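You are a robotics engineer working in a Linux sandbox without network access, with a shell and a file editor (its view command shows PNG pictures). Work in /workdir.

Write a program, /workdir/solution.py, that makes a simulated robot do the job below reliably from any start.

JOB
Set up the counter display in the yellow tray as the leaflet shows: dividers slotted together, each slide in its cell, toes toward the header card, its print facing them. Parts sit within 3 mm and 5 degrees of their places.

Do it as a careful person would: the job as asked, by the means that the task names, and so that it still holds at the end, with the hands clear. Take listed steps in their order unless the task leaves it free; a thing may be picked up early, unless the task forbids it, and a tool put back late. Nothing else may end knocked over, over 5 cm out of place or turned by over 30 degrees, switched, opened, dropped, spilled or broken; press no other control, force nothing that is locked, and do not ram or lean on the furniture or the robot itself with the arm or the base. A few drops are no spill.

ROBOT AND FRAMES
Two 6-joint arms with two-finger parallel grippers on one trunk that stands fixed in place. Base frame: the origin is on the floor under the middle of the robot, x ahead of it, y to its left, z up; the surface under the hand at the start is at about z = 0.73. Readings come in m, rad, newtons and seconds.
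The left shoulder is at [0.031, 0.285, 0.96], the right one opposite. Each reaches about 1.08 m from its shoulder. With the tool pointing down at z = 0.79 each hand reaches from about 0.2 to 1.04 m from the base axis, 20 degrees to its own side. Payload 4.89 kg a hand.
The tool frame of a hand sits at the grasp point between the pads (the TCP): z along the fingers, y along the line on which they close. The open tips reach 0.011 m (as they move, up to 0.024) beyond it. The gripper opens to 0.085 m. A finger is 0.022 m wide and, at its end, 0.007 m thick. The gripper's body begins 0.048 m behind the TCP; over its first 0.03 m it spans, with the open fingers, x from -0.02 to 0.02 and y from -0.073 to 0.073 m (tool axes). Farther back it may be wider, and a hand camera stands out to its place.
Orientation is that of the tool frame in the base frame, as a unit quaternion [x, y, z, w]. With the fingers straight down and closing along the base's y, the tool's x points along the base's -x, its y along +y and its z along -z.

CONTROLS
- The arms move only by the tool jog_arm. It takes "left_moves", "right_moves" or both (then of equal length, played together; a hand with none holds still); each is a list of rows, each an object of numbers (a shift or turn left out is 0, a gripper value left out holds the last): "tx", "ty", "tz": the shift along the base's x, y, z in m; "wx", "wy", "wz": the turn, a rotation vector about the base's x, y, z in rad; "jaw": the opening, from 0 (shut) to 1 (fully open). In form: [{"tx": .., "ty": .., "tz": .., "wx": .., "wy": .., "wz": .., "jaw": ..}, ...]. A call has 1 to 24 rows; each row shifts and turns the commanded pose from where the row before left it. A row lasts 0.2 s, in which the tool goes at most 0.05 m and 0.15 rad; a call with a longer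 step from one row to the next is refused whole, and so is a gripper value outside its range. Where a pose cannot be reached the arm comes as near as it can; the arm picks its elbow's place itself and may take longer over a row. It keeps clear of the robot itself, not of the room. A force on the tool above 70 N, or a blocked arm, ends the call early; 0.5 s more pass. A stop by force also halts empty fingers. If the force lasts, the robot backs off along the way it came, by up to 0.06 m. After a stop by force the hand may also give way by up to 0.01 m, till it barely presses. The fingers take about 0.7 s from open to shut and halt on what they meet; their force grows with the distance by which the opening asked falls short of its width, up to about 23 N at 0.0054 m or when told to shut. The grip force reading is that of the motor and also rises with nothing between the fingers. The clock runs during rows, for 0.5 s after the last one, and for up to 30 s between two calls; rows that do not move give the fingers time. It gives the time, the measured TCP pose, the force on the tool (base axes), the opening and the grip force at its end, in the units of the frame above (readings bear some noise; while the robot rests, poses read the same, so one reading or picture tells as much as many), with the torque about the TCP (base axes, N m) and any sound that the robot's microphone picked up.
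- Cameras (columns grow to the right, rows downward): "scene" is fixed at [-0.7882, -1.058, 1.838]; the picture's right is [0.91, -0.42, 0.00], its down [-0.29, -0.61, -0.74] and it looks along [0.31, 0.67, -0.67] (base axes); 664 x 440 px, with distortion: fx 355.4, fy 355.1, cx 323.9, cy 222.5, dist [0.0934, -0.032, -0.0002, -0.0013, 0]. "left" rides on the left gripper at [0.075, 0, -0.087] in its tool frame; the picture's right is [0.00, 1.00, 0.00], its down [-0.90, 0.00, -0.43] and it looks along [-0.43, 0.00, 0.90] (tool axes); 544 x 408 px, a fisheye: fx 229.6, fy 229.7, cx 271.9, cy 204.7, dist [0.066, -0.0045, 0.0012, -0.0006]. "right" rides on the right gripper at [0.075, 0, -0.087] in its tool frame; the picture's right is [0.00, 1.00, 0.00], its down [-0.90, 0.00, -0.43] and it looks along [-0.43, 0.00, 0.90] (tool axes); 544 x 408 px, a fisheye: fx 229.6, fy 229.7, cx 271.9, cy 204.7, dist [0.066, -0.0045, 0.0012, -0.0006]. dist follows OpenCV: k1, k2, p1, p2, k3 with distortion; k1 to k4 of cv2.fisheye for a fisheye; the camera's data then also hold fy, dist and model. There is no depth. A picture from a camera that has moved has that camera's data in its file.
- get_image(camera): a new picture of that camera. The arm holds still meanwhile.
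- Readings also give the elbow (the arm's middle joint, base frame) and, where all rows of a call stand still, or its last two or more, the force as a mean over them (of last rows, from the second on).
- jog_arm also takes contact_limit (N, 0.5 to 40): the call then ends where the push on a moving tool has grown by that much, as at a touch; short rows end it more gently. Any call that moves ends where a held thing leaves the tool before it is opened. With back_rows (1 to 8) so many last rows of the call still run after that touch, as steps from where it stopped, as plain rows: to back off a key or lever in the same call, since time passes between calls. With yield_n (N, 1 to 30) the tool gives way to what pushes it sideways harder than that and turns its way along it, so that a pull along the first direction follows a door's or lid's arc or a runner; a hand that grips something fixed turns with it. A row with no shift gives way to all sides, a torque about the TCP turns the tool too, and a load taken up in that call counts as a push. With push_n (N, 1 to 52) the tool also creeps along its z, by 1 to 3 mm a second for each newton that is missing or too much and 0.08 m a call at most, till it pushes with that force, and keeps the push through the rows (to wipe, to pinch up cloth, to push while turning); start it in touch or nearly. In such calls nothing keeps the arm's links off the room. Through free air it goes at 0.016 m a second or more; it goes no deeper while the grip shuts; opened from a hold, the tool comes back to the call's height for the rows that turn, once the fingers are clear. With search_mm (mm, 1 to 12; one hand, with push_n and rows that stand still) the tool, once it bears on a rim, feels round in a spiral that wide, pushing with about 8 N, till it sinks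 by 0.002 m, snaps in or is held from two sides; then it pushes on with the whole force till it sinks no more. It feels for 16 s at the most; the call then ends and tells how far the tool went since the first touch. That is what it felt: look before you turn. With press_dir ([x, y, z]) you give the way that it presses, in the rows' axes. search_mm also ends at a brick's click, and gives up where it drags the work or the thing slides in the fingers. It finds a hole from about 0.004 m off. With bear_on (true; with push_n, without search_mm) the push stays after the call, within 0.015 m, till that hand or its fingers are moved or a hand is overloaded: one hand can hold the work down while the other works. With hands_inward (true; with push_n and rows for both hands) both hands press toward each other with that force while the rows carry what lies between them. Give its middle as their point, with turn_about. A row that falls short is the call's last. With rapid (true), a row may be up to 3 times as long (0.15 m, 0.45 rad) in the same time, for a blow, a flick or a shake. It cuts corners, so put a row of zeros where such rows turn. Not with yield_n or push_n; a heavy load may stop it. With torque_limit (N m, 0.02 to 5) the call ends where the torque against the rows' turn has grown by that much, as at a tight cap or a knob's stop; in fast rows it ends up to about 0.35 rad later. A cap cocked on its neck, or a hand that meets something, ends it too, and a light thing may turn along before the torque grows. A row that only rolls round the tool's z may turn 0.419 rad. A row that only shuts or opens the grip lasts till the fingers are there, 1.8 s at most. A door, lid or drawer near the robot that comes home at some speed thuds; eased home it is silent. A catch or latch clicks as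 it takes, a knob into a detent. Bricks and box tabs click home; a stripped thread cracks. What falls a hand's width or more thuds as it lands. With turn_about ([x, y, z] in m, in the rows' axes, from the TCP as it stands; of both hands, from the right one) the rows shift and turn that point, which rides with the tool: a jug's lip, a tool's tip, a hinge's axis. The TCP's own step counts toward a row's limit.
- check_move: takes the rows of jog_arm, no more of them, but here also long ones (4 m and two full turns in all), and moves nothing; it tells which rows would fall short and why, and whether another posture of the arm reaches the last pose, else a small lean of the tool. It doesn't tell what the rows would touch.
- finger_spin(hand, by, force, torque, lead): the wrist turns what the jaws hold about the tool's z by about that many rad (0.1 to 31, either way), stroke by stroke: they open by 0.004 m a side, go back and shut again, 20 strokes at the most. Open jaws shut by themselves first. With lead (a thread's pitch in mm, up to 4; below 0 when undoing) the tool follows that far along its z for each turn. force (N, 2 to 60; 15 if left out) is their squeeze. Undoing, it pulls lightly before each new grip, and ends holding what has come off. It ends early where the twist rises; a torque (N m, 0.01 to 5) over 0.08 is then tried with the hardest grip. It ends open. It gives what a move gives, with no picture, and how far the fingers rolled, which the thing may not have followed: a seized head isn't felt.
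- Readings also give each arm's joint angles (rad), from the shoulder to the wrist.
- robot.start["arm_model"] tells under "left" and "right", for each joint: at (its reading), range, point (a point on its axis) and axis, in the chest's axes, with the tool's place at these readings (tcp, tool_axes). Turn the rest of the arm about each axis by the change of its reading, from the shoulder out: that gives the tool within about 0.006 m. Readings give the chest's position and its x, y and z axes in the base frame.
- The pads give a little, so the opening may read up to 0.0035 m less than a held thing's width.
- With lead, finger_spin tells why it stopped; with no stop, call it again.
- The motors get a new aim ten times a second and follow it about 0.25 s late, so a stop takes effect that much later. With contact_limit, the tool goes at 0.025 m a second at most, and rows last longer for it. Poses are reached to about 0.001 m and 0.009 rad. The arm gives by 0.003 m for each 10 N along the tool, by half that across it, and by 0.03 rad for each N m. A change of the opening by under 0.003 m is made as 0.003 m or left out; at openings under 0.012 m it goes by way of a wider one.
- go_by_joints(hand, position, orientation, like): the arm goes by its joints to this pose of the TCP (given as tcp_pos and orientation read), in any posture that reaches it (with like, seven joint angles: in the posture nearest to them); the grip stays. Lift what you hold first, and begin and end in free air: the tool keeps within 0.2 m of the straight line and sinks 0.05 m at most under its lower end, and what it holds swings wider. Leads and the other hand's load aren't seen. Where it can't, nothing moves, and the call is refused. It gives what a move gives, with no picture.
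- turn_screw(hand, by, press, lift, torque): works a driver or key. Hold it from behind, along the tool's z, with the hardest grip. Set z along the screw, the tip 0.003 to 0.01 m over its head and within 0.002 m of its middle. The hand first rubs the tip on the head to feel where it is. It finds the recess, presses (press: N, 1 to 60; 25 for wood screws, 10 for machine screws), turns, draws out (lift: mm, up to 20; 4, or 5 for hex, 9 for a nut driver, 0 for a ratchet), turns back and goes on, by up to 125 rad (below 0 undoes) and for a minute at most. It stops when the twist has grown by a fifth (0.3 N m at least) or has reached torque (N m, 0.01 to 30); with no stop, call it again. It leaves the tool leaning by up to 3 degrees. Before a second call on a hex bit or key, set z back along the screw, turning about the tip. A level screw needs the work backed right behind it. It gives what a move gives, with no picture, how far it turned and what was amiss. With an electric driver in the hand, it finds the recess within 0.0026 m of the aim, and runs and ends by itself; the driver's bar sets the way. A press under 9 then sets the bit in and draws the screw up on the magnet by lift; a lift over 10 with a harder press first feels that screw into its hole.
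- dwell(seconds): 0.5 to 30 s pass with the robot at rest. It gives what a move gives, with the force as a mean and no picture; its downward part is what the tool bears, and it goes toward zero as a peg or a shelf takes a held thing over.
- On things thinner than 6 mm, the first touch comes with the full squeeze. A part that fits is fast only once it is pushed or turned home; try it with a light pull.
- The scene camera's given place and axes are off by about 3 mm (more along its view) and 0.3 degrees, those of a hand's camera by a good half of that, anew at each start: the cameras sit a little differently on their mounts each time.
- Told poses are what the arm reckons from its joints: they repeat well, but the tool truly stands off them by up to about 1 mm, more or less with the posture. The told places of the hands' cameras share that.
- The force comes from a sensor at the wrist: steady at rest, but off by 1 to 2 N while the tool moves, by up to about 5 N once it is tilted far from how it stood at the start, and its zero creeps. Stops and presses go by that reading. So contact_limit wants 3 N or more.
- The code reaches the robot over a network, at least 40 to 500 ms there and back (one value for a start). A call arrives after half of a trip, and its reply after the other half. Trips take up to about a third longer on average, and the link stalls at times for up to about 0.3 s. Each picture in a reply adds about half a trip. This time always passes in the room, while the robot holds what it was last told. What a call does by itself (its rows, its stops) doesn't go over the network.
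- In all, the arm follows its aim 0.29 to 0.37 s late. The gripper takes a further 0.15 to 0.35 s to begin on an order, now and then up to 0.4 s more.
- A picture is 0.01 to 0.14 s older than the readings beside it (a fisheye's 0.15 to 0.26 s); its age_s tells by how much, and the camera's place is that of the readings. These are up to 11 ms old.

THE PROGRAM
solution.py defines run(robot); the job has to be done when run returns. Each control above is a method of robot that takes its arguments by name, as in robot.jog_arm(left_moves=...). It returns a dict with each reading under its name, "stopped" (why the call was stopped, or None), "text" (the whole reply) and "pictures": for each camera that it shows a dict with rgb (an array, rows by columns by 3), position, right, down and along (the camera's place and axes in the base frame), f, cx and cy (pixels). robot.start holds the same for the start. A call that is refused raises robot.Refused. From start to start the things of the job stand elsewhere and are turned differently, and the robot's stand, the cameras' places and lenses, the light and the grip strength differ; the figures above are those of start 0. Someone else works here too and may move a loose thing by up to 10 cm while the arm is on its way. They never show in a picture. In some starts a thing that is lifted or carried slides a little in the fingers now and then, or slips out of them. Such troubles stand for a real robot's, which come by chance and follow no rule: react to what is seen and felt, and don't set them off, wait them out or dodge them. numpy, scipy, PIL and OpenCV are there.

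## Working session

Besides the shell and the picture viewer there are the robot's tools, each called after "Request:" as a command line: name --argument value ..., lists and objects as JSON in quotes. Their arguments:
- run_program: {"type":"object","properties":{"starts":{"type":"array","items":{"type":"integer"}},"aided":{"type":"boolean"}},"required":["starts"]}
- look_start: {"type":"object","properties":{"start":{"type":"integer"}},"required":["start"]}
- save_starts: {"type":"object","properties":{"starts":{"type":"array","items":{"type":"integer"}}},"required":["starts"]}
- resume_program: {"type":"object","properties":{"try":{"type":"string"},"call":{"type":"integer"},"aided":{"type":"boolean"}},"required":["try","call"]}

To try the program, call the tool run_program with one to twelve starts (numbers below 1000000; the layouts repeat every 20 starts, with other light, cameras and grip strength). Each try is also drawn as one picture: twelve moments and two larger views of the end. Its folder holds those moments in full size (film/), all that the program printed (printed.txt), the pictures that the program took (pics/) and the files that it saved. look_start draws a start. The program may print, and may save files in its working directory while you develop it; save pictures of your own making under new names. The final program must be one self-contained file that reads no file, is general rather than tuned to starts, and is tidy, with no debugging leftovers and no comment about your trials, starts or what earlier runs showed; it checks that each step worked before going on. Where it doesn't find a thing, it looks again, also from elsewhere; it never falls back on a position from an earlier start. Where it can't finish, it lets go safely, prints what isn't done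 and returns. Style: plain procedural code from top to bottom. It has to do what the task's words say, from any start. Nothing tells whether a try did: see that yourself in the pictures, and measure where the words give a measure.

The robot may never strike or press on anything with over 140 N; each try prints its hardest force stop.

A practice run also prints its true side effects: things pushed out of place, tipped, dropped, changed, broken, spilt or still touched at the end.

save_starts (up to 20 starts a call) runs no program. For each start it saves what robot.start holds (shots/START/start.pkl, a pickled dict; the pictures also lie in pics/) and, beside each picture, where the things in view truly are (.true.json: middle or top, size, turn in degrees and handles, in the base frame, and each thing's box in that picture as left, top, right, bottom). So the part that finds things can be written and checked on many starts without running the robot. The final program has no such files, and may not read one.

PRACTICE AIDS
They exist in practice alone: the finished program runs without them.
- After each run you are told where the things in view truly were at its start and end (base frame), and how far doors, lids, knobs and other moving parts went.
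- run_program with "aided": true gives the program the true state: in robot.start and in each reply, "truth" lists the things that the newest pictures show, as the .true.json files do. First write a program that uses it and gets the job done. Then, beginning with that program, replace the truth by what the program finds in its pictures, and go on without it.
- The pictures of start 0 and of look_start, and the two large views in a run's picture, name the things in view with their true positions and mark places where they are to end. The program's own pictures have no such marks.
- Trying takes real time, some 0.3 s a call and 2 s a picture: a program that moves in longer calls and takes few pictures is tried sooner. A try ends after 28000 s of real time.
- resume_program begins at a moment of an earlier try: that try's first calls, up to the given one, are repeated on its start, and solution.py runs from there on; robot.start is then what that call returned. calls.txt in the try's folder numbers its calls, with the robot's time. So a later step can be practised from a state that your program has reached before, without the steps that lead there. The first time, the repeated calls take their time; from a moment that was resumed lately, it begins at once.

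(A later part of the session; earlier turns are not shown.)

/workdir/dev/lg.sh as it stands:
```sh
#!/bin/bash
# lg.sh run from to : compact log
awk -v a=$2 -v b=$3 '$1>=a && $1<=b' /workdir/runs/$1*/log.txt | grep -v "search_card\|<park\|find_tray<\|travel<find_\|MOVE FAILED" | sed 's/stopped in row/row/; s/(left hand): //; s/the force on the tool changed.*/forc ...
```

Request:
run_program --starts '[312,305,313,318,319,314,309,310]' --aided true

```text
start 312: the program ran to its end; ended at 618 s after 229 calls; force stops 0; side effects: none; picture: runs/027_start312/film.png
truly, at the start (base frame, m): display tray middle [0.74, 0.089, 0.756], turned -92.0 degrees; three-slot divider middle [0.756, 0.371, 0.755], turned 6.0 degrees; one-slot divider middle [0.752, 0.408, 0.755], turned 6.0 degrees; one-slot divider middle [0.76, 0.333, 0.755], turned 6.0 degrees; one-slot divider middle [0.764, 0.295, 0.755], turned 6.0 degrees; header card middle [0.749, 0.443, 0.805], turned 6.0 degrees; blue slide middle [0.759, -0.197, 0.752], turned -90.0 degrees; blue slide middle [0.587, -0.284, 0.752], turned -94.0 degrees; pink slide middle [0.792, -0.363, 0.752], turned -87.0 degrees; pink slide middle [0.589, -0.103, 0.752], turned -92.0 degrees; orange slide middle [0.633, -0.395, 0.752], turned -92.0 degrees; orange slide middle [0.782, -0.117, 0.752], turned -92.0 degrees; green slide middle [0.576, -0.198, 0.752], turned -96.0 degrees; green slide middle [0.831, -0.282, 0.752], turned 97.0 degrees; card stand middle [0.756, 0.371, 0.741], turned -84.0 degrees
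truly, at the end (base frame, m): display tray middle [0.821, -0.042, 0.786], turned -87.0 degrees; three-slot divider middle [0.818, -0.043, 0.781], turned -87.0 degrees; one-slot divider middle [0.752, 0.408, 0.755], turned 6.0 degrees; one-slot divider middle [0.76, 0.333, 0.755], turned 6.0 degrees; one-slot divider middle [0.813, 0.117, 0.731], turned 7.0 degrees; header card middle [0.749, 0.442, 0.805], turned 6.0 degrees; blue slide middle [0.759, -0.197, 0.752], turned -90.0 degrees; blue slide middle [0.587, -0.284, 0.752], turned -94.0 degrees; pink slide middle [0.792, -0.363, 0.752], turned -87.0 degrees; pink slide middle [0.589, -0.103, 0.752], turned -92.0 degrees; orange slide middle [0.633, -0.395, 0.752], turned -92.0 degrees; orange slide middle [0.781, -0.118, 0.752], turned -92.0 degrees; green slide middle [0.576, -0.198, 0.752], turned -96.0 degrees; green slide middle [0.831, -0.282, 0.752], turned 97.0 degrees; yellow sole layer middle [0.605, 0.644, 0.745], turned -90.0 degrees; black sole layer middle [0.605, 0.732, 0.745], turned -90.0 degrees
43 Trying again: the left hand did not get to its place (dropped on purpose).
67 Trying again: the left hand did not get to its place (stopped in row 8 (left hand): the held thing left the tool; the commanded pose is now the measured one).
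95 Trying again: the card is wedged in the tray.
149 Trying again: the left hand did not get to its place (dropped on purpose).
167 Trying again: the fingers met something beside the card.
187 Trying again: the left hand did not get to its place (out of reach).
194 Trying again: the tray was not found.
201 Trying again: the tray was not found.
208 Trying again: the tray was not found.
215 Trying again: the tray was not found.
222 Stopped: the tray was not found. Not done: a long divider, a long divider, a long divider, keeping the tray within reach, the blue slides, the pink slides, the orange slides, the green slides, checking the slides, the header card, putting the tray back, the last check.
229 END real 785 s, sim 617 s, calls 229, looks 70

start 305: the program ran to its end; ended at 888 s after 350 calls; force stops 0; side effects: show rack tipped; show rack on the floor; show header on the floor; show orange l on the floor; picture: runs/027_start305/film.png
truly, at the start (base frame, m): display tray middle [0.72, 0.154, 0.756], turned 93.0 degrees; three-slot divider middle [0.853, 0.429, 0.755], turned 1.0 degrees; one-slot divider middle [0.852, 0.467, 0.755], turned 1.0 degrees; one-slot divider middle [0.854, 0.391, 0.755], turned 1.0 degrees; one-slot divider middle [0.855, 0.353, 0.755], turned 1.0 degrees; header card middle [0.851, 0.502, 0.805], turned 1.0 degrees; blue slide middle [0.81, -0.138, 0.752], turned -97.0 degrees; blue slide middle [0.627, -0.223, 0.752], turned -95.0 degrees; pink slide middle [0.836, -0.308, 0.752], turned -89.0 degrees; pink slide middle [0.634, -0.044, 0.752], turned -95.0 degrees; orange slide middle [0.651, -0.326, 0.752], turned -77.0 degrees; orange slide middle [0.818, -0.046, 0.752], turned -96.0 degrees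; green slide middle [0.656, -0.124, 0.752], turned -91.0 degrees; green slide middle [0.851, -0.225, 0.752], turned -83.0 degrees; card stand middle [0.853, 0.429, 0.741], turned -89.0 degrees; yellow sole layer middle [0.655, 0.694, 0.745], turned -90.0 degrees
truly, at the end (base frame, m): display tray middle [0.596, -0.124, 0.756], turned 92.0 degrees; three-slot divider middle [0.598, -0.124, 0.751], turned -88.0 degrees; one-slot divider middle [0.6, -0.191, 0.751], turned 2.0 degrees; one-slot divider middle [0.598, -0.124, 0.751], turned 2.0 degrees; one-slot divider middle [0.596, -0.057, 0.751], turned 2.0 degrees; header card middle [0.292, 0.437, 0.001], turned -172.0 degrees; blue slide middle [0.814, -0.296, 0.752], turned -55.0 degrees; blue slide middle [0.611, -0.385, 0.752], turned -87.0 degrees; pink slide middle [0.861, -0.372, 0.752], turned -82.0 degrees; pink slide middle [0.565, -0.299, 0.752], turned -77.0 degrees; orange slide middle [0.638, -0.634, 0.022], turned -127.0 degrees; orange slide middle [0.782, -0.26, 0.752], turned -44.0 degrees; green slide middle [0.624, -0.335, 0.752], turned -75.0 degrees; green slide middle [0.879, -0.317, 0.752], turned -70.0 degrees; yellow sole layer middle [0.655, 0.694, 0.745], turned -90.0 degrees
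43 Trying again: the left hand did not get to its place (dropped on purpose).
104 Trying again: the left hand did not get to its place (dropped on purpose).
135 Trying again: the left hand did not get to its place (dropped on purpose).
199 Trying again: the left hand did not get to its place (dropped on purpose).
223 Trying again: the tray is not where it was.
251 Trying again: the card stand was not found.
265 Trying again: the card stand was not found.
279 Trying again: the card stand was not found.
293 Trying again: the card stand was not found.
307 Trying again: the card stand was not found.
321 Trying again: the card stand was not found.
335 Trying again: the card stand was not found.
349 Stopped: the card stand was not found. Not done: the header card, putting the tray back, the last check.
350 END real 1138 s, sim 888 s, calls 350, looks 111

start 313: the program ran to its end; ended at 874 s after 292 calls; force stops 0; side effects: none; picture: runs/027_start313/film.png
truly, at the start (base frame, m): display tray middle [0.833, 0.092, 0.756], turned 89.0 degrees; three-slot divider middle [0.822, 0.356, 0.755], turned 4.0 degrees; one-slot divider middle [0.82, 0.394, 0.755], turned 4.0 degrees; one-slot divider middle [0.824, 0.318, 0.755], turned 4.0 degrees; one-slot divider middle [0.827, 0.28, 0.755], turned 4.0 degrees; header card middle [0.817, 0.429, 0.805], turned 4.0 degrees; blue slide middle [0.894, -0.189, 0.752], turned -91.0 degrees; blue slide middle [0.685, -0.278, 0.752], turned -93.0 degrees; pink slide middle [0.89, -0.364, 0.752], turned -96.0 degrees; pink slide middle [0.689, -0.103, 0.752], turned -84.0 degrees; orange slide middle [0.707, -0.38, 0.752], turned -59.0 degrees; orange slide middle [0.863, -0.115, 0.752], turned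 -94.0 degrees; green slide middle [0.684, -0.187, 0.752], turned -98.0 degrees; green slide middle [0.838, -0.273, 0.752], turned -94.0 degrees; card stand middle [0.822, 0.356, 0.741], turned -86.0 degrees
truly, at the end (base frame, m): display tray middle [0.787, -0.024, 0.756], turned 75.0 degrees; three-slot divider middle [0.788, -0.023, 0.751], turned -105.0 degrees; one-slot divider middle [0.9, 0.079, 0.771], turned -137.0 degrees; one-slot divider middle [0.788, -0.023, 0.751], turned -15.0 degrees; one-slot divider middle [0.806, 0.041, 0.751], turned -15.0 degrees; header card middle [0.912, 0.227, 0.805], turned 73.0 degrees; blue slide middle [0.887, -0.275, 0.752], turned -111.0 degrees; blue slide middle [0.691, -0.28, 0.752], turned -101.0 degrees; pink slide middle [0.89, -0.366, 0.752], turned -95.0 degrees; pink slide middle [0.687, -0.167, 0.752], turned -109.0 degrees; orange slide middle [0.707, -0.38, 0.752], turned -59.0 degrees; orange slide middle [0.863, -0.215, 0.752], turned -108.0 degrees; green slide middle [0.676, -0.219, 0.752], turned -109.0 degrees; green slide middle [0.825, -0.298, 0.752], turned -118.0 degrees; yellow sole layer middle [0.705, 0.644, 0.745], turned -90.0 degrees; leaflet middle [1.141, -0.002, 0.863], turned -101.0 degrees
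45 Trying again: the left hand did not get to its place (dropped on purpose).
98 Trying again: the left hand did not get to its place (dropped on purpose).
171 Trying again: the left hand did not get to its place (dropped on purpose).
201 Trying again: the left hand did not get to its place (dropped on purpose).
217 Trying again: the left hand did not get to its place (stopped in row 22 (left hand): the force on the tool changed by as much as was asked; the commanded pose now lies on the row's line, as far along as the tool got).
233 Trying again: the left hand did not get to its place (stopped in row 22 (left hand): the force on the tool changed by as much as was asked; the commanded pose now lies on the row's line, as far along as the tool got).
254 Trying again: the left hand did not get to its place (out of reach).
262 Trying again: the tray is not where it was.
280 Trying again: the left hand did not get to its place (out of reach).
282 Trying again: the left hand did not get to its place (out of reach).
284 Stopped: the left hand did not get to its place (out of reach). Not done: a long divider, keeping the tray within reach, the blue slides, the pink slides, the orange slides, the green slides, checking the slides, the header card, putting the tray back, the last check.
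292 The right hand is not clear: the right hand did not get to its place (out of reach).
292 END real 1033 s, sim 874 s, calls 292, looks 75

start 318: the program ran to its end; ended at 957 s after 348 calls; force stops 0; side effects: none; picture: runs/027_start318/film.png
truly, at the start (base frame, m): display tray middle [0.691, 0.041, 0.756], turned -86.0 degrees; three-slot divider middle [0.729, 0.364, 0.755], turned 10.0 degrees; one-slot divider middle [0.723, 0.401, 0.755], turned 10.0 degrees; one-slot divider middle [0.736, 0.326, 0.755], turned 10.0 degrees; one-slot divider middle [0.743, 0.289, 0.755], turned 10.0 degrees; header card middle [0.716, 0.435, 0.805], turned 10.0 degrees; blue slide middle [0.784, -0.243, 0.752], turned -91.0 degrees; blue slide middle [0.58, -0.327, 0.752], turned -94.0 degrees; pink slide middle [0.814, -0.453, 0.752], turned 101.0 degrees; pink slide middle [0.614, -0.157, 0.752], turned -86.0 degrees; orange slide middle [0.579, -0.427, 0.752], turned 108.0 degrees; orange slide middle [0.772, -0.171, 0.752], turned -92.0 degrees; green slide middle [0.605, -0.241, 0.752], turned -90.0 degrees; green slide middle [0.872, -0.365, 0.752], turned 85.0 degrees; card stand middle [0.729, 0.364, 0.741], turned -80.0 degrees
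truly, at the end (base frame, m): display tray middle [0.694, 0.029, 0.756], turned -86.0 degrees; three-slot divider middle [0.691, 0.029, 0.751], turned -86.0 degrees; one-slot divider middle [0.687, 0.096, 0.751], turned 4.0 degrees; one-slot divider middle [0.691, 0.029, 0.751], turned 4.0 degrees; one-slot divider middle [0.696, -0.038, 0.751], turned 4.0 degrees; header card middle [0.843, 0.039, 0.802], turned -86.0 degrees; blue slide middle [0.784, -0.243, 0.752], turned -91.0 degrees; blue slide middle [0.58, -0.327, 0.752], turned -94.0 degrees; pink slide middle [0.814, -0.453, 0.752], turned 101.0 degrees; pink slide middle [0.614, -0.157, 0.752], turned -86.0 degrees; orange slide middle [0.579, -0.427, 0.752], turned 108.0 degrees; orange slide middle [0.772, -0.171, 0.752], turned -92.0 degrees; green slide middle [0.605, -0.241, 0.752], turned -90.0 degrees; green slide middle [0.872, -0.365, 0.752], turned 85.0 degrees; yellow sole layer middle [0.605, 0.594, 0.745], turned -90.0 degrees; black sole layer middle [0.605, 0.682, 0.745], turned -90.0 degrees
34 Trying again: the left hand did not get to its place (dropped on purpose).
69 Trying again: the card is not seated.
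123 Trying again: the left hand did not get to its place (dropped on purpose).
191 Trying again: the left hand did not get to its place (dropped on purpose).
222 Trying again: the left hand did not get to its place (dropped on purpose).
289 Trying again: the left hand did not get to its place (dropped on purpose).
325 Trying again: the header card stuck on its way down.
348 END real 1175 s, sim 957 s, calls 348, looks 87

start 319: the program ran to its end; ended at 141 s after 49 calls; force stops 0; side effects: none; picture: runs/027_start319/film.png
truly, at the start (base frame, m): display tray middle [0.781, 0.083, 0.756], turned -89.0 degrees; three-slot divider middle [0.859, 0.372, 0.755], turned 9.0 degrees; one-slot divider middle [0.853, 0.41, 0.755], turned 9.0 degrees; one-slot divider middle [0.865, 0.335, 0.755], turned 9.0 degrees; one-slot divider middle [0.871, 0.297, 0.755], turned 9.0 degrees; header card middle [0.847, 0.444, 0.805], turned 9.0 degrees; blue slide middle [0.877, -0.201, 0.752], turned -95.0 degrees; blue slide middle [0.691, -0.278, 0.752], turned -86.0 degrees; pink slide middle [0.885, -0.36, 0.752], turned -90.0 degrees; pink slide middle [0.716, -0.118, 0.752], turned -92.0 degrees; orange slide middle [0.689, -0.375, 0.752], turned -105.0 degrees; orange slide middle [0.901, -0.12, 0.752], turned -93.0 degrees; green slide middle [0.694, -0.195, 0.752], turned -92.0 degrees; green slide middle [0.897, -0.282, 0.752], turned -83.0 degrees; card stand middle [0.859, 0.372, 0.741], turned -81.0 degrees
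truly, at the end (base frame, m): display tray middle [0.864, 0.1, 0.756], turned -89.0 degrees; three-slot divider middle [0.859, 0.372, 0.755], turned 9.0 degrees; one-slot divider middle [0.853, 0.41, 0.755], turned 9.0 degrees; one-slot divider middle [0.865, 0.335, 0.755], turned 9.0 degrees; one-slot divider middle [0.871, 0.297, 0.755], turned 9.0 degrees; header card middle [0.847, 0.444, 0.805], turned 9.0 degrees; blue slide middle [0.877, -0.201, 0.752], turned -95.0 degrees; blue slide middle [0.691, -0.278, 0.752], turned -86.0 degrees; pink slide middle [0.885, -0.36, 0.752], turned -90.0 degrees; pink slide middle [0.716, -0.118, 0.752], turned -92.0 degrees; orange slide middle [0.689, -0.375, 0.752], turned -105.0 degrees; orange slide middle [0.901, -0.12, 0.752], turned -93.0 degrees; green slide middle [0.694, -0.195, 0.752], turned -92.0 degrees; green slide middle [0.897, -0.282, 0.752], turned -83.0 degrees; yellow sole layer middle [0.705, 0.644, 0.745], turned -90.0 degrees
27 Trying again: the left fingers did not get hold.
31 Trying again: the tray is out of reach.
34 Trying again: the tray is out of reach.
37 Trying again: the tray is out of reach.
40 Trying again: the tray is out of reach.
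43 Trying again: the tray is out of reach.
46 Trying again: the tray is out of reach.
49 Stopped: the tray is out of reach. Not done: bringing the tray within reach, the cross divider, a long divider, a long divider, a long divider, keeping the tray within reach, the blue slides, the pink slides, the orange slides, the green slides, checking the slides, the header card, putting the tray back, the last check.
49 END real 149 s, sim 140 s, calls 49, looks 17

start 314: the program ran to its end; ended at 387 s after 122 calls; force stops 0; side effects: show rack tipped; show rack on the floor; show rib0 on the floor; show rib2 on the floor; show header on the floor; show blue r on the floor; picture: runs/027_start314/film.png
truly, at the start (base frame, m): display tray middle [0.687, 0.132, 0.756], turned -88.0 degrees; three-slot divider middle [0.683, 0.425, 0.755], turned 3.0 degrees; one-slot divider middle [0.681, 0.463, 0.755], turned 3.0 degrees; one-slot divider middle [0.685, 0.387, 0.755], turned 3.0 degrees; one-slot divider middle [0.687, 0.349, 0.755], turned 3.0 degrees; header card middle [0.679, 0.498, 0.805], turned 3.0 degrees; blue slide middle [0.776, -0.145, 0.752], turned -93.0 degrees; blue slide middle [0.615, -0.236, 0.752], turned 93.0 degrees; pink slide middle [0.775, -0.323, 0.752], turned -73.0 degrees; pink slide middle [0.6, -0.058, 0.752], turned -88.0 degrees; orange slide middle [0.599, -0.334, 0.752], turned -96.0 degrees; orange slide middle [0.765, -0.064, 0.752], turned -88.0 degrees; green slide middle [0.588, -0.134, 0.752], turned -93.0 degrees; green slide middle [0.772, -0.223, 0.752], turned -86.0 degrees; card stand middle [0.683, 0.425, 0.741], turned -87.0 degrees; leaflet middle [1.014, -0.084, 0.863], turned -106.0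 degrees
truly, at the end (base frame, m): display tray middle [0.69, -0.126, 0.756], turned -93.0 degrees; three-slot divider middle [0.692, -0.158, 0.771], turned -93.0 degrees; one-slot divider middle [0.37, 0.469, 0.001], turned 177.0 degrees; one-slot divider middle [0.687, -0.158, 0.772], turned -93.0 degrees; one-slot divider middle [0.246, 0.417, 0.001], turned 169.0 degrees; header card middle [-1.337, 0.75, 0.001], turned 24.0 degrees; blue slide middle [0.758, -0.344, 0.752], turned -107.0 degrees; blue slide middle [0.592, -0.51, 0.022], turned 123.0 degrees; pink slide middle [1.06, -0.307, 0.022], turned 1.0 degrees; pink slide middle [0.584, -0.285, 0.752], turned -98.0 degrees; orange slide middle [0.595, -0.441, 0.022], turned -79.0 degrees; orange slide middle [0.75, -0.293, 0.752], turned -97.0 degrees; green slide middle [0.562, -0.33, 0.752], turned -107.0 degrees; green slide middle [0.744, -0.39, 0.752], turned -118.0 degrees; yellow sole layer middle [0.605, 0.694, 0.745], turned -90.0 degrees; black sole layer middle [0.605, 0.782, 0.745], turned -90.0 degrees
33 Trying again: the left hand did not get to its place (dropped on purpose).
56 Trying again: the tray is not where it was.
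65 Trying again: the card was not seen in the fingers.
75 Trying again: the card was not seen in the fingers.
85 Trying again: the card was not seen in the fingers.
95 Trying again: the card was not seen in the fingers.
105 Trying again: the card was not seen in the fingers.
115 Stopped: the card was not seen in the fingers. Not done: the cross divider, a long divider, a long divider, a long divider, keeping the tray within reach, the blue slides, the pink slides, the orange slides, the green slides, checking the slides, the header card, putting the tray back, the last check.
122 END real 581 s, sim 387 s, calls 122, looks 37

start 309: the program ran to its end; ended at 784 s after 308 calls; force stops 0; side effects: none; picture: runs/027_start309/film.png
truly, at the start (base frame, m): display tray middle [0.705, -0.006, 0.756], turned -93.0 degrees; three-slot divider middle [0.768, 0.305, 0.755], turned -12.0 degrees; one-slot divider middle [0.776, 0.342, 0.755], turned -12.0 degrees; one-slot divider middle [0.76, 0.268, 0.755], turned -12.0 degrees; one-slot divider middle [0.752, 0.231, 0.755], turned -12.0 degrees; header card middle [0.783, 0.376, 0.805], turned -12.0 degrees; blue slide middle [0.777, -0.29, 0.752], turned -97.0 degrees; blue slide middle [0.639, -0.385, 0.752], turned -77.0 degrees; pink slide middle [0.778, -0.503, 0.752], turned 86.0 degrees; pink slide middle [0.615, -0.203, 0.752], turned -90.0 degrees; orange slide middle [0.571, -0.487, 0.752], turned 106.0 degrees; orange slide middle [0.77, -0.208, 0.752], turned -87.0 degrees; green slide middle [0.621, -0.298, 0.752], turned -89.0 degrees; green slide middle [0.891, -0.413, 0.752], turned 102.0 degrees; card stand middle [0.768, 0.305, 0.741], turned -102.0 degrees
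truly, at the end (base frame, m): display tray middle [0.703, -0.006, 0.756], turned -93.0 degrees; three-slot divider middle [0.7, -0.006, 0.751], turned -93.0 degrees; one-slot divider middle [0.704, 0.061, 0.751], turned -3.0 degrees; one-slot divider middle [0.7, -0.005, 0.751], turned -3.0 degrees; one-slot divider middle [0.697, -0.072, 0.751], turned -3.0 degrees; header card middle [0.851, -0.013, 0.801], turned -93.0 degrees; blue slide middle [0.777, -0.29, 0.752], turned -97.0 degrees; blue slide middle [0.639, -0.385, 0.752], turned -77.0 degrees; pink slide middle [0.778, -0.503, 0.752], turned 86.0 degrees; pink slide middle [0.615, -0.203, 0.752], turned -90.0 degrees; orange slide middle [0.571, -0.487, 0.752], turned 106.0 degrees; orange slide middle [0.77, -0.208, 0.752], turned -87.0 degrees; green slide middle [0.621, -0.298, 0.752], turned -89.0 degrees; green slide middle [0.891, -0.413, 0.752], turned 102.0 degrees; yellow sole layer middle [0.605, 0.544, 0.745], turned -90.0 degrees; black sole layer middle [0.605, 0.632, 0.745], turned -90.0 degrees
34 Trying again: the left hand did not get to its place (dropped on purpose).
89 Trying again: the left hand did not get to its place (dropped on purpose).
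154 Trying again: the left hand did not get to its place (dropped on purpose).
223 Trying again: the left hand did not get to its place (dropped on purpose).
268 Trying again: the left hand did not get to its place (dropped on purpose).
308 END real 1032 s, sim 784 s, calls 308, looks 75

start 310: the program ran to its end; ended at 909 s after 356 calls; force stops 0; side effects: none; picture: runs/027_start310/film.png
truly, at the start (base frame, m): display tray middle [0.727, 0.135, 0.756], turned -89.0 degrees; three-slot divider middle [0.729, 0.417, 0.755], turned -16.0 degrees; one-slot divider middle [0.739, 0.453, 0.755], turned -16.0 degrees; one-slot divider middle [0.718, 0.38, 0.755], turned -16.0 degrees; one-slot divider middle [0.708, 0.344, 0.755], turned -16.0 degrees; header card middle [0.749, 0.487, 0.805], turned -16.0 degrees; blue slide middle [0.832, -0.189, 0.752], turned -94.0 degrees; blue slide middle [0.659, -0.29, 0.752], turned -79.0 degrees; pink slide middle [0.842, -0.404, 0.752], turned 112.0 degrees; pink slide middle [0.649, -0.104, 0.752], turned -101.0 degrees; orange slide middle [0.626, -0.387, 0.752], turned 82.0 degrees; orange slide middle [0.816, -0.096, 0.752], turned -85.0 degrees; green slide middle [0.645, -0.19, 0.752], turned -86.0 degrees; green slide middle [0.839, -0.272, 0.752], turned -95.0 degrees; card stand middle [0.729, 0.417, 0.741], turned -106.0 degrees
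truly, at the end (base frame, m): display tray middle [0.722, 0.104, 0.756], turned -89.0 degrees; three-slot divider middle [0.72, 0.103, 0.751], turned -89.0 degrees; one-slot divider middle [0.718, 0.17, 0.751], turned 1.0 degrees; one-slot divider middle [0.72, 0.103, 0.751], turned 1.0 degrees; one-slot divider middle [0.721, 0.036, 0.751], turned 1.0 degrees; header card middle [0.87, 0.107, 0.801], turned -89.0 degrees; blue slide middle [0.832, -0.189, 0.752], turned -94.0 degrees; blue slide middle [0.659, -0.29, 0.752], turned -79.0 degrees; pink slide middle [0.842, -0.404, 0.752], turned 112.0 degrees; pink slide middle [0.649, -0.104, 0.752], turned -101.0 degrees; orange slide middle [0.626, -0.387, 0.752], turned 82.0 degrees; orange slide middle [0.816, -0.096, 0.752], turned -85.0 degrees; green slide middle [0.645, -0.19, 0.752], turned -86.0 degrees; green slide middle [0.839, -0.272, 0.752], turned -95.0 degrees; yellow sole layer middle [0.655, 0.644, 0.745], turned -90.0 degrees; card stand middle [0.728, 0.411, 0.741], turned -106.0 degrees
42 Trying again: the left hand did not get to its place (dropped on purpose).
93 Trying again: the left hand did not get to its place (dropped on purpose).
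163 Trying again: the left hand did not get to its place (dropped on purpose).
229 Trying again: the left hand did not get to its place (dropped on purpose).
296 Trying again: the left hand did not get to its place (dropped on purpose).
322 Trying again: the tray is not where it was.
356 END real 1165 s, sim 908 s, calls 356, looks 82
```

```bash
cd /workdir; grep -n "CARD\|DROP" runs/027_start314/log.txt | cut -c1-150 | head; dev/lg.sh 027_start314 28 66 260
```

```text
44: 32   85 DROP in insert_card row 0 of 10 at [684.7 306.8 837.1] h2.5
70: 47  117 best_of<find_fallen_card: CARD [695.0 362.0 777.7] y2.6 p0.0 r86.6 sh0.40
79: 47  117 best_of<find_fallen_card: CARD [683.5 390.6 766.2] y2.6 p0.1 r41.1 sh0.70
88: 47  117 best_of<find_fallen_card: CARD [682.9 390.5 767.1] y2.6 p-0.1 r40.8 sh0.65
 28   75 jog: l [683.2 423.8 806.8] h2.7 F[-0.9, 0.9, 0.5] w15.6 g0.0 
 29   78 jog: l [683.4 423.8 777.8] h2.5 F[-0.9, 1.0, 0.0] w15.6 g0.0 
 30   80 jog: l [683.4 423.8 777.8] h2.5 F[-0.7, 0.5, 0.1] w2.8 g35.3 
 31   83 jog: l [683.3 424.2 836.6] h2.5 F[-0.4, 0.8, -0.6] w2.8 g35.3 
 32   85 DROP in insert_card row 0 of 10 at [684.7 306.8 837.1] h2.5
 33   87 PRINT Trying again: the left hand did not get to its place (dropped on purpose).
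 34   90 jog: l [450.5 449.7 999.9] h-0.1 F[0.0, 0.6, -0.7] w14.8 g0.0 
 35   96 jog: l [674.4 50.1 1043.3] h-0.1 F[-0.2, 1.3, -0.4] w84.8 g0.0 
 37  101 jog: l [450.2 449.7 999.9] h-0.1 F[-0.3, 1.1, 1.0] w84.8 g0.0 
 38  106 jog: l [689.0 251.6 905.3] h92.7 F[-1.8, 0.7, 0.1] w84.8 g0.0 
 39  106 find_fallen_card: LOOK left 
 40  109 jog: l [685.5 332.1 922.9] h92.8 F[-0.7, 0.6, -0.3] w84.8 g0.0 
 41  109 find_fallen_card: LOOK left 
 42  112 jog: l [682.6 406.8 927.1] h92.3 F[0.6, 0.5, 0.5] w84.8 g0.0 
 43  112 find_fallen_card: LOOK left 
 44  115 jog: l [678.4 478.5 916.8] h92.4 F[2.2, 0.6, 1.0] w84.8 g0.0 
 45  115 find_fallen_card: LOOK left 
 46  117 jog: l [676.0 558.0 915.2] h92.5 F[2.5, -0.4, 1.3] w84.8 g0.1 
 47  117 find_fallen_card: LOOK left 
 47  117 best_of: CARD [695.0 362.0 777.7] y2.6 r86.6 sh0.40
 47  117 best_of: CARD [683.5 390.6 766.2] y2.6 p0.1 r41.1 sh0.70
 47  117 best_of: CARD [682.9 390.5 767.1] y2.6 p-0.1 r40.8 sh0.65
 47  117 find_fallen_card: WAYUP kept True 0.271 0.017
 48  128 jog: l [651.7 363.3 920.0] h2.8 F[-2.4, 0.9, -0.9] w22.4 g0.2 
 49  134 jog: l [651.9 362.9 815.0] h2.3 F[-3.0, -0.1, -0.6] w22.4 g0.1 
 50  139 jog: l [651.1 379.0 784.3] h2.8 F[-3.0, 0.2, -0.3] w22.4 g0.1 
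 51  145 jog: l [651.9 378.4 786.3] h2.8 F[-2.2, -1.3, 5.6] w8.4 g39.9 
 52  148 jog: l [651.8 379.4 803.1] h2.7 F[-3.2, 0.8, -4.6] w6.0 g39.6 
 53  150 jog: l [651.7 379.4 833.5] h2.7 F[-2.8, 1.2, -4.1] w6.0 g39.7 
 54  153 jog: l [655.0 112.5 833.2] h2.9 F[-3.0, 1.9, -2.9] w6.0 g39.9 
 55  157 SOUND heard: thud, thud, thud
 55  157 jog: l [683.9 164.9 829.9] h-88.5 F[-0.4, 1.7, -3.5] w6.0 g39.6 
 56  157 insert_card: LOOK left display[0.69, -0.126, 0.756] y-93 t0 three-s[0.686, 0.132, 0.809] y-88 t1 one-slo[0.761, 0.136, 0.78] y-88 t18 one-slo[0.683, 0.131, 0.799] y-88 t1 one-slo[0.648, 0.13, 0.801] y-88 t13 header [0.812, 0.145, 0.814] y-88 t18 blue 
 56  157 see_tray: tray [678.8 129.6 730.0] y1.6 sh0.02
 56  157 PRINT Trying again: the tray is not where it was.
 57  162 jog: l [450.1 450.3 1000.4] h0.0 F[0.1, 0.6, -3.0] w6.0 g39.8 
 58  167 SOUND heard: thud
 58  167 jog: r [675.1 50.0 1042.3] h0.1 F[-0.8, 0.8, 0.4] w85.2 g0.1 
 60  172 SOUND heard: thud
 60  172 jog: r [450.3 -449.8 1000.9] h0.1 F[0.1, 0.7, 0.7] w85.2 g0.1 
 61  178 jog: l [655.8 -125.2 1001.1] h-0.1 F[-0.9, 0.9, -0.1] w6.0 g40.3 
 62  182 jog: l [689.1 -93.6 830.2] h-92.6 F[-0.5, 0.9, 0.3] w6.0 g39.8 
 63  182 insert_card: LOOK left three-s[0.689, -0.127, 0.809] y-93 t0 one-slo[0.686, -0.127, 0.799] y-93 t1 one-slo[0.246, 0.417, 0.001] y169 t90 header [-1.337, 0.75, 0.001] y24 t90
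 63  182 see_tray: tray [690.5 -126.7 730.0] y-3.0 sh0.84
 64  186 jog: r [521.0 -118.0 927.5] h-3.0 F[-0.1, 2.6, 1.8] w85.2 g0.0 
 65  186 see_card: LOOK right 
 65  186 see_card: tray [690.2 -125.9 730.0] y-2.9 sh0.65
 65  186 PRINT Trying again: the card was not seen in the fingers.
 66  192 jog: r [450.4 -450.1 1000.9] h-0.1 F[-0.5, 0.8, 0.3] w85.2 g0.1 
```

View /workdir/runs/027_start314/film.png

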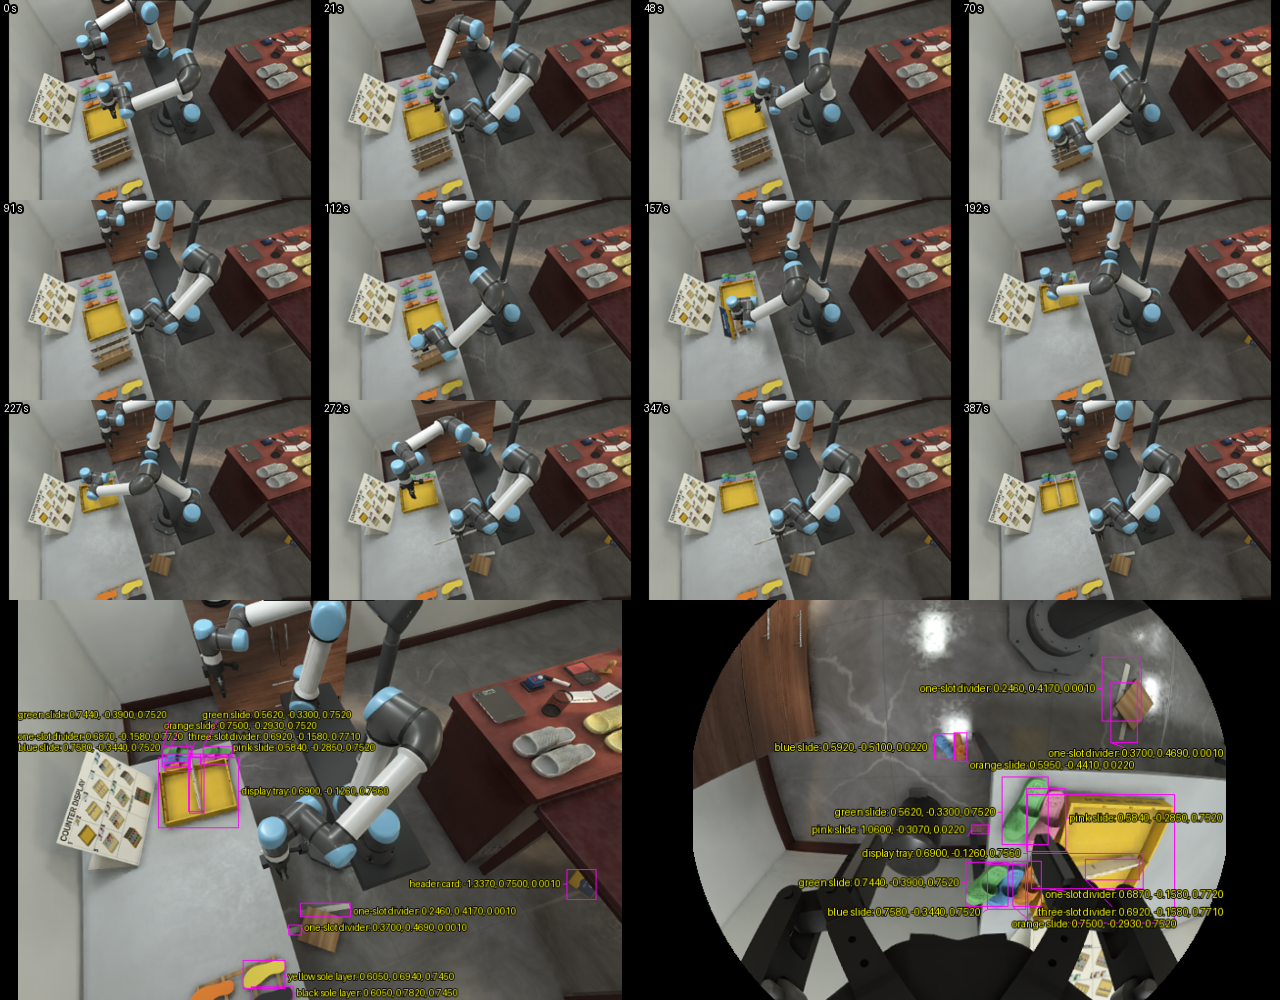

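```bash
cd /workdir && cat > dev/lc.sh <<'E'
#!/bin/bash
# lc.sh run from to : card recovery log
awk -v a=$2 -v b=$3 '$1>=a && $1<=b' /workdir/runs/$1*/log.txt | grep -v "<search_card\|<park\|find_tray<\|travel<find_\|MOVE FAILED\|LOOK left $\|LOOK right $\|WAYUP\|\[4[45][0-9.]* -\?4[45][0-9.]* \(999\|1000\)" | sed 's/stopped in row/row/; s/(left hand): //; s/the force on the tool changed.*/force/; s/; the commanded.*//; s/jog<//; s/<[a-z_]*:/:/; s/ r-\?0.0\b//g; s/ p-\?0.0\b//g; s/\(blue\|pink\|green\|orange\) s\?l\?\[[^]]*\] y[-0-9]* t[0-9]*//g' | cut -c1-${4:-210}
E
chmod +x dev/lc.sh; dev/lc.sh 027_start305 196 226; echo; dev/lc.sh 027_start312 40 190 | grep -v "find_fallen_card: l\|line_up"
```

```text
196  492 feel: l [712.2 463.3 780.1] h1.3 F[-0.6, 0.3, 1.1] w16.1 g0.0 
197  493 grasp: l [712.2 463.3 780.2] h1.3 F[-0.6, 0.3, 1.2] w2.8 g19.3 
198  496 DROP in lift_card row 3 of 5 at [712.2 463.4 840.0] h1.3
199  497 PRINT Trying again: the left hand did not get to its place (dropped on purpose).
201  505 travel: l [675.2 49.2 1042.7] h0.1 F[-0.4, 0.4, 0.6] w85.1 g0.1 
204  515 travel: l [854.7 361.8 904.6] h91.1 F[-0.4, -0.3, 0.9] w85.1 g0.0 
206  517 travel: l [852.4 442.3 922.9] h91.3 F[-0.3, -0.2, 0.6] w85.1 g0.1 
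208  520 travel: l [851.5 516.1 926.3] h91.3 F[-0.2, -0.2, -0.1] w85.1 g0.0 
210  522 travel: l [849.6 587.8 917.4] h91.1 F[-0.2, -0.3, 0.1] w85.1 g0.1 
212  524 travel: l [848.3 668.6 915.0] h91.1 F[-0.6, 0.2, -0.1] w85.1 g0.0 
213  524 find_fallen_card: LOOK left blue so[0.835, 0.782, 0.745] y-90 t0
213  524 best_of: CARD [850.6 467.3 755.2] y1.3 p-0.2 r0.4 sh0.87
213  524 best_of: CARD [827.2 539.2 751.5] y1.2 p-0.3 r27.7 sh0.55
213  524 best_of: CARD [840.4 534.0 728.5] y1.1 p0.1 r-56.2 sh0.59
214  535 travel: l [818.0 441.9 920.1] h2.0 F[-0.7, 0.4, 0.6] w27.6 g0.0 
216  542 take_fallen_card: l [817.8 442.0 804.9] h1.5 F[-0.8, -0.7, 1.0] w27.6 g0.1 
217  546 feel: l [818.1 460.0 774.1] h1.1 F[-0.7, -0.2, 0.9] w27.6 g0.1 
218  548 grasp: l [818.2 459.7 774.4] h1.1 F[-0.9, -0.8, 2.5] w9.7 g23.7 
219  551 take_fallen_card: l [817.6 459.9 794.4] h1.1 F[-0.9, -0.4, 0.4] w6.9 g23.1 
220  552 lift_card: l [817.3 459.7 830.6] h1.1 F[-0.8, -0.2, -2.9] w3.2 g19.5 
221  556 SOUND heard: thud
221  556 insert_card: l [659.9 130.7 831.6] h1.1 F[-0.5, 1.0, -3.2] w3.2 g19.7 
222  559 insert_card: l [664.7 82.8 830.7] h2.7 F[-0.2, 0.6, -2.8] w2.8 g19.7 
223  559 insert_card: LOOK left display[0.595, -0.125, 0.756] y92 t0 three-s[0.597, -0.124, 0.751] y-88 t0 one-slo[0.698, 0.084, 0.809] y3 t1 one-slo[0.598, -0.124, 0.751] y2 t0 one-slo[0.595, -0.057, 0.751] y2
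223  559 see_tray: tray [692.1 155.0 730.0] y-176.1 sh0.06
223  559 PRINT Trying again: the tray is not where it was.
224  563 SOUND heard: thud, thud
225  568 travel: r [675.2 50.4 1043.4] h-0.0 F[0.2, -0.2, 0.9] w85.1 g0.1 

 40  105 lift_card: l [757.0 369.5 837.9] h5.8 F[-0.3, -0.6, -0.1] w2.7 g18.1 
 41  108 insert_card: l [724.2 89.0 837.6] h5.8 F[-0.4, 0.1, -0.1] w2.7 g18.7 
 42  111 DROP in insert_card row 1 of 15 at [724.1 88.9 837.7] h-29.0
 43  112 PRINT Trying again: the left hand did not get to its place (dropped on purpose).
 45  122 travel: l [675.1 50.5 1043.2] h0.3 F[-0.6, -0.6, 0.1] w85.0 g0.1 
 48  132 travel: l [673.2 -3.1 905.8] h61.1 F[-0.2, 0.4, 0.2] w85.0 g0.0 
 50  134 travel: l [711.5 67.3 923.5] h61.1 F[-0.2, -0.7, -0.1] w85.0 g0.1 
 52  137 travel: l [748.5 132.3 926.0] h61.0 F[-0.2, -1.2, 0.4] w85.0 g0.2 
 54  140 travel: l [783.0 195.1 917.8] h61.0 F[0.1, -2.2, 0.8] w85.0 g0.1 
 56  143 travel: l [822.0 265.2 914.5] h61.0 F[0.4, -2.5, 0.8] w85.0 g0.1 
 57  143 best_of: CARD [724.1 88.4 752.0] y-9.1 p-0.1 r-1.7 sh0.92
 57  143 best_of: CARD [724.1 88.3 752.8] y-9.1 p-0.1 r-0.9 sh0.90
 57  143 best_of: CARD [723.9 88.4 752.7] y-9.0 p-0.1 r-0.7 sh0.92
 59  158 travel: r [555.5 93.3 927.3] h-1.8 F[0.4, -1.7, 0.7] w85.0 g0.1 
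 60  158 retake_card: tray [724.3 91.2 730.0] y-1.9 sh0.90
 60  158 retake_card: SEATED False
 62  168 travel: l [690.9 94.5 920.6] h-8.9 F[-0.6, 0.1, 0.4] w17.9 g0.1 
 64  174 take_fallen_card: l [691.2 94.4 808.0] h-8.9 F[-0.2, -0.1, 0.6] w17.9 g0.1 
 65  179 feel: l [690.7 94.9 773.3] h-9.4 F[-0.8, 0.1, 0.5] w17.9 g0.2 
 66  181 grasp: l [690.7 95.0 773.3] h-9.4 F[-0.6, -0.1, 0.5] w2.7 g18.1 
 67  184 take_fallen_card: l [691.1 94.9 793.0] h-9.4 F[-0.6, -0.4, 0.1] w0.0 g17.4 STOP row 8 the held thing left the tool
 67  184 PRINT Trying again: the left hand did not get to its place (row 8 the held thing left the tool
 69  193 travel: l [675.5 50.7 1042.1] h-0.1 F[-0.8, 0.1, 0.2] w85.0 g0.0 
 72  203 travel: l [706.6 -14.8 904.9] h80.7 F[-0.2, 0.8, 0.0] w85.0 g0.0 
 74  206 travel: l [719.4 64.8 923.0] h80.6 F[-0.6, 0.1, 0.1] w85.0 g0.0 
 76  208 travel: l [731.7 138.6 926.7] h80.6 F[-0.6, -0.9, 0.2] w85.0 g0.1 
 78  211 travel: l [743.5 208.7 917.2] h80.5 F[-0.5, -1.9, 0.0] w85.0 g0.0 
 80  214 travel: l [756.1 288.4 915.1] h80.6 F[-0.4, -2.0, -0.1] w85.0 g0.0 
 81  214 best_of: CARD [723.9 88.1 751.9] y-9.4 r-1.5 sh0.95
 81  214 best_of: CARD [724.0 88.1 752.1] y-9.4 r-0.7 sh0.92
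 81  214 best_of: CARD [724.3 88.4 752.0] y-9.4 p-0.2 r1.7 sh0.93
 83  229 travel: r [555.0 93.8 927.4] h-1.6 F[-0.1, -0.9, 1.5] w85.0 g0.1 
 84  229 retake_card: tray [724.4 91.0 730.0] y-1.9 sh0.84
 84  229 retake_card: SEATED False
 86  240 travel: l [755.4 82.7 919.9] h-9.5 F[-0.5, -0.3, 0.3] w17.9 g0.0 
 88  247 take_fallen_card: l [757.6 82.2 807.7] h-9.5 F[-0.7, -0.1, 0.6] w17.9 g0.0 
 89  251 feel: l [756.5 82.5 773.4] h-9.5 F[-0.4, -0.3, 0.5] w17.9 g0.0 
 90  254 grasp: l [756.6 82.6 773.7] h-9.5 F[-0.4, -0.2, -0.1] w2.7 g17.9 
 91  256 take_fallen_card: l [756.4 82.6 793.0] h-9.5 F[-0.7, -0.1, 0.2] w2.7 g18.2 
 92  256 take_fallen_card: LOOK left three-s[0.723, 0.089, 0.771] y-9 t0
 92  256 take_fallen_card: tray [725.6 89.7 730.0] y-1.3 sh0.08
 93  259 feel: l [756.7 82.4 773.5] h-9.5 F[-0.6, -0.6, 0.7] w2.7 g18.4 
 94  261 set_jaws: l [756.6 82.5 773.5] h-9.5 F[-0.9, -0.4, 0.2] w17.9 g0.0 
 95  262 let_go: l [756.2 82.6 813.3] h-9.5 F[-0.6, 0.1, -0.3] w17.9 g0.1 
 95  262 PRINT Trying again: the card is wedged in the tray.
 97  272 travel: l [675.3 50.9 1042.7] h0.0 F[-0.8, 0.0, 0.2] w85.0 g0.0 
100  282 travel: l [705.9 -14.8 905.2] h80.6 F[-0.3, 0.8, 0.1] w85.0 g0.1 
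102  285 travel: l [720.3 63.6 923.4] h80.3 F[-0.5, -0.3, 0.2] w85.0 g0.1 
104  288 travel: l [732.2 137.6 926.3] h80.8 F[-0.4, -1.3, 0.2] w85.0 g0.0 
106  290 travel: l [743.9 208.0 917.5] h80.3 F[-0.5, -1.9, 0.2] w85.0 g0.1 
108  293 travel: l [756.8 286.5 914.8] h80.2 F[-0.5, -2.2, 0.1] w85.0 g0.1 
109  293 best_of: CARD [723.7 87.2 751.7] y-9.6 p-0.1 r-1.9 sh0.94
109  293 best_of: CARD [723.8 87.5 752.8] y-9.6 r1.4 sh0.93
109  293 best_of: CARD [724.1 87.5 752.3] y-9.6 r1.9 sh0.95
111  308 travel: r [555.0 93.5 927.3] h-1.6 F[0.7, -1.0, 1.2] w85.0 g0.1 
112  308 retake_card: tray [724.6 90.6 730.0] y-1.9 sh0.89
112  308 retake_card: SEATED False
114  318 travel: l [624.7 104.0 920.7] h-9.6 F[-0.6, 0.0, 0.0] w17.9 g0.0 
116  325 take_fallen_card: l [624.6 104.2 808.0] h-9.6 F[-0.5, -0.1, 0.3] w17.9 g0.0 
117  330 feel: l [624.9 103.9 773.4] h-9.6 F[-0.5, -0.2, 0.6] w17.9 g0.0 
118  331 grasp: l [624.9 103.9 773.5] h-9.6 F[-0.3, -0.2, 0.6] w2.7 g18.4 
119  334 take_fallen_card: l [625.1 103.9 793.3] h-9.6 F[-0.4, -0.3, -0.3] w2.7 g18.0 
120  334 take_fallen_card: tray [724.5 89.8 730.0] y-1.6 sh1.00
121  336 lift_card: l [624.6 104.2 837.0] h-9.6 F[0.0, -0.1, 0.0] w2.7 g18.1 
122  338 insert_card: l [625.8 104.9 836.8] h-9.6 F[-0.7, -0.1, 0.1] w2.7 g18.1 
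123  342 insert_card: l [725.9 189.4 829.7] h-91.6 F[-0.5, -0.2, 0.3] w2.7 g18.1 
124  342 insert_card: LOOK left three-s[0.723, 0.091, 0.807] y-92 t0
124  342 see_tray: tray [724.9 88.8 730.0] y-1.6 sh0.85
125  347 travel: r [554.9 93.3 927.1] h-1.6 F[0.2, -1.6, 0.9] w85.0 g0.1 
126  347 see_card: tray [724.2 90.9 730.0] y-1.9 sh0.79
126  347 insert_card: GRIP [-100.4 -0.3 38.7] y180.0 p0.1 r180.0 intray [-1.5 0.4 61.0] y-90.0 r0.2
127  349 insert_card: l [725.7 188.8 824.6] h-91.6 F[-0.5, 0.0, 0.5] w2.7 g18.2 
130  355 feel: l [725.5 187.0 812.5] h-91.5 F[-0.5, 0.4, 0.4] w3.1 g17.5 
131  358 lower_cross: l [725.1 188.0 797.3] h-91.6 F[-0.4, 0.3, 0.4] w2.7 g18.2 
132  361 feel: l [725.6 187.9 783.8] h-91.6 F[-0.5, -0.1, 0.5] w2.7 g18.2 
133  363 set_jaws: l [725.6 187.9 783.9] h-91.6 F[-0.5, 0.0, 0.4] w14.0 g0.1 
134  365 let_go: l [724.9 188.1 833.7] h-91.6 F[-0.6, -0.1, -0.2] w14.0 g0.1 
135  365 insert_card: LOOK right three-s[0.723, 0.09, 0.751] y-92 t0
135  365 insert_card: tray [724.7 90.4 730.0] y-2.0 sh0.88
135  365 insert_card: SEATED True
136  370 === 4 set_card ('long', array([[ 1.   ,  0.   ,  0.   , -0.002],
138  378 travel: l [762.1 356.1 967.6] h88.1 F[-0.9, -0.6, 0.0] w85.0 g0.1 
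139  378 find_stand: found [756.9 369.2 730.0] y5.9
140  385 travel: l [742.7 291.5 919.8] h6.0 F[-0.3, -0.2, 0.3] w16.0 g0.1 
141  385 see_stand: fit [756.7 369.4 730.0] y5.8 sh0.97
142  388 take_from_stand: l [742.5 291.7 817.1] h6.0 F[-0.3, 0.3, 0.2] w16.0 g0.1 
143  388 see_stand: fit [756.6 369.8 730.0] y5.8 sh0.93
144  390 take_from_stand: l [741.7 291.7 807.1] h5.5 F[-0.3, 0.1, 0.5] w16.0 g0.2 
145  392 feel: l [742.5 291.6 776.5] h6.0 F[-0.5, 0.2, 0.6] w16.0 g0.0 
146  394 grasp: l [742.5 291.6 776.5] h6.0 F[-0.4, 0.2, 0.4] w2.7 g18.0 
147  397 lift_card: l [742.8 291.7 837.2] h6.0 F[-0.4, 0.2, -0.1] w2.7 g18.4 
148  399 DROP in insert_card row 1 of 7 at [714.2 145.2 837.0] h6.0
149  400 PRINT Trying again: the left hand did not get to its place (dropped on purpose).
151  410 travel: l [674.7 50.3 1043.1] h-0.1 F[-0.3, 0.1, 0.1] w85.0 g0.1 
154  420 travel: l [755.7 92.0 905.6] h96.0 F[0.5, 0.7, 0.6] w85.0 g0.0 
156  423 travel: l [748.9 170.9 923.7] h95.9 F[0.0, -0.4, 0.2] w85.0 g0.0 
158  426 travel: l [740.2 246.5 926.1] h95.9 F[-0.8, -1.2, -0.2] w85.0 g0.0 
160  428 travel: l [732.6 317.5 917.5] h95.9 F[-0.7, -1.6, -0.3] w85.0 g0.0 
162  431 travel: l [725.2 397.1 914.6] h96.3 F[-0.9, -1.8, -0.3] w85.0 g0.0 
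163  431 best_of: CARD [749.3 417.7 758.8] y6.5 p0.5 r40.2 sh0.43
163  431 best_of: CARD [757.5 253.0 742.2] y2.8 p0.1 r51.8 sh0.87
163  431 best_of: CARD [757.7 252.9 742.3] y2.8 p0.1 r51.8 sh0.89
164  442 travel: l [790.9 243.2 920.2] h3.0 F[-0.1, 0.9, 0.1] w31.2 g0.1 
166  449 take_fallen_card: l [791.1 243.0 795.8] h2.5 F[-0.1, 0.2, 0.6] w31.2 g0.1 
167  451 feel: l [791.2 242.7 795.7] h2.5 F[0.3, -0.1, 1.3] w31.6 g0.1 STOP row 3 force
167  451 PRINT Trying again: the fingers met something beside the card.
169  460 travel: l [674.2 50.5 1043.2] h0.1 F[0.1, -0.1, 0.6] w84.6 g0.0 
172  470 travel: l [761.7 160.3 905.5] h92.9 F[0.4, 1.0, 0.5] w84.6 g0.0 
174  473 travel: l [758.5 241.5 922.9] h92.9 F[0.0, -0.1, 0.5] w84.6 g0.0 
176  475 travel: l [754.6 316.1 926.6] h92.9 F[-0.1, -1.2, -0.1] w84.6 g0.1 
178  478 travel: l [750.5 387.8 917.0] h92.7 F[-0.2, -1.8, -0.2] w84.6 g0.1 
180  481 travel: l [747.5 467.7 915.0] h92.8 F[0.0, -2.2, 0.0] w84.6 g0.0 
181  481 best_of: CARD [757.5 252.6 742.7] y2.5 p0.2 r50.0 sh0.84
181  481 best_of: CARD [757.9 252.2 742.6] y2.5 p0.3 r51.7 sh0.87
181  481 best_of: CARD [757.9 252.1 742.2] y2.5 p0.2 r52.6 sh0.88
182  492 travel: l [628.7 233.5 920.6] h2.6 F[0.5, 0.5, 0.1] w31.6 g0.0 
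184  499 take_fallen_card: l [628.8 233.8 795.2] h2.1 F[0.3, 0.2, 0.8] w31.6 g0.1 
185  504 feel: l [628.6 238.6 761.1] h2.5 F[0.3, 0.2, 0.9] w31.6 g0.0 
186  510 grasp: l [629.5 238.6 766.0] h2.5 F[-0.4, 1.5, 12.4] w11.3 g23.2 
187  513 take_fallen_card: l [628.8 238.8 781.0] h2.5 F[0.6, -0.1, 0.1] w10.5 g22.8 
187  513 PRINT Trying again: the left hand did not get to its place (out of reach).
189  521 travel: r [675.3 50.0 1043.7] h0.2 F[-0.1, 0.1, 1.1] w85.0 g0.1 
```

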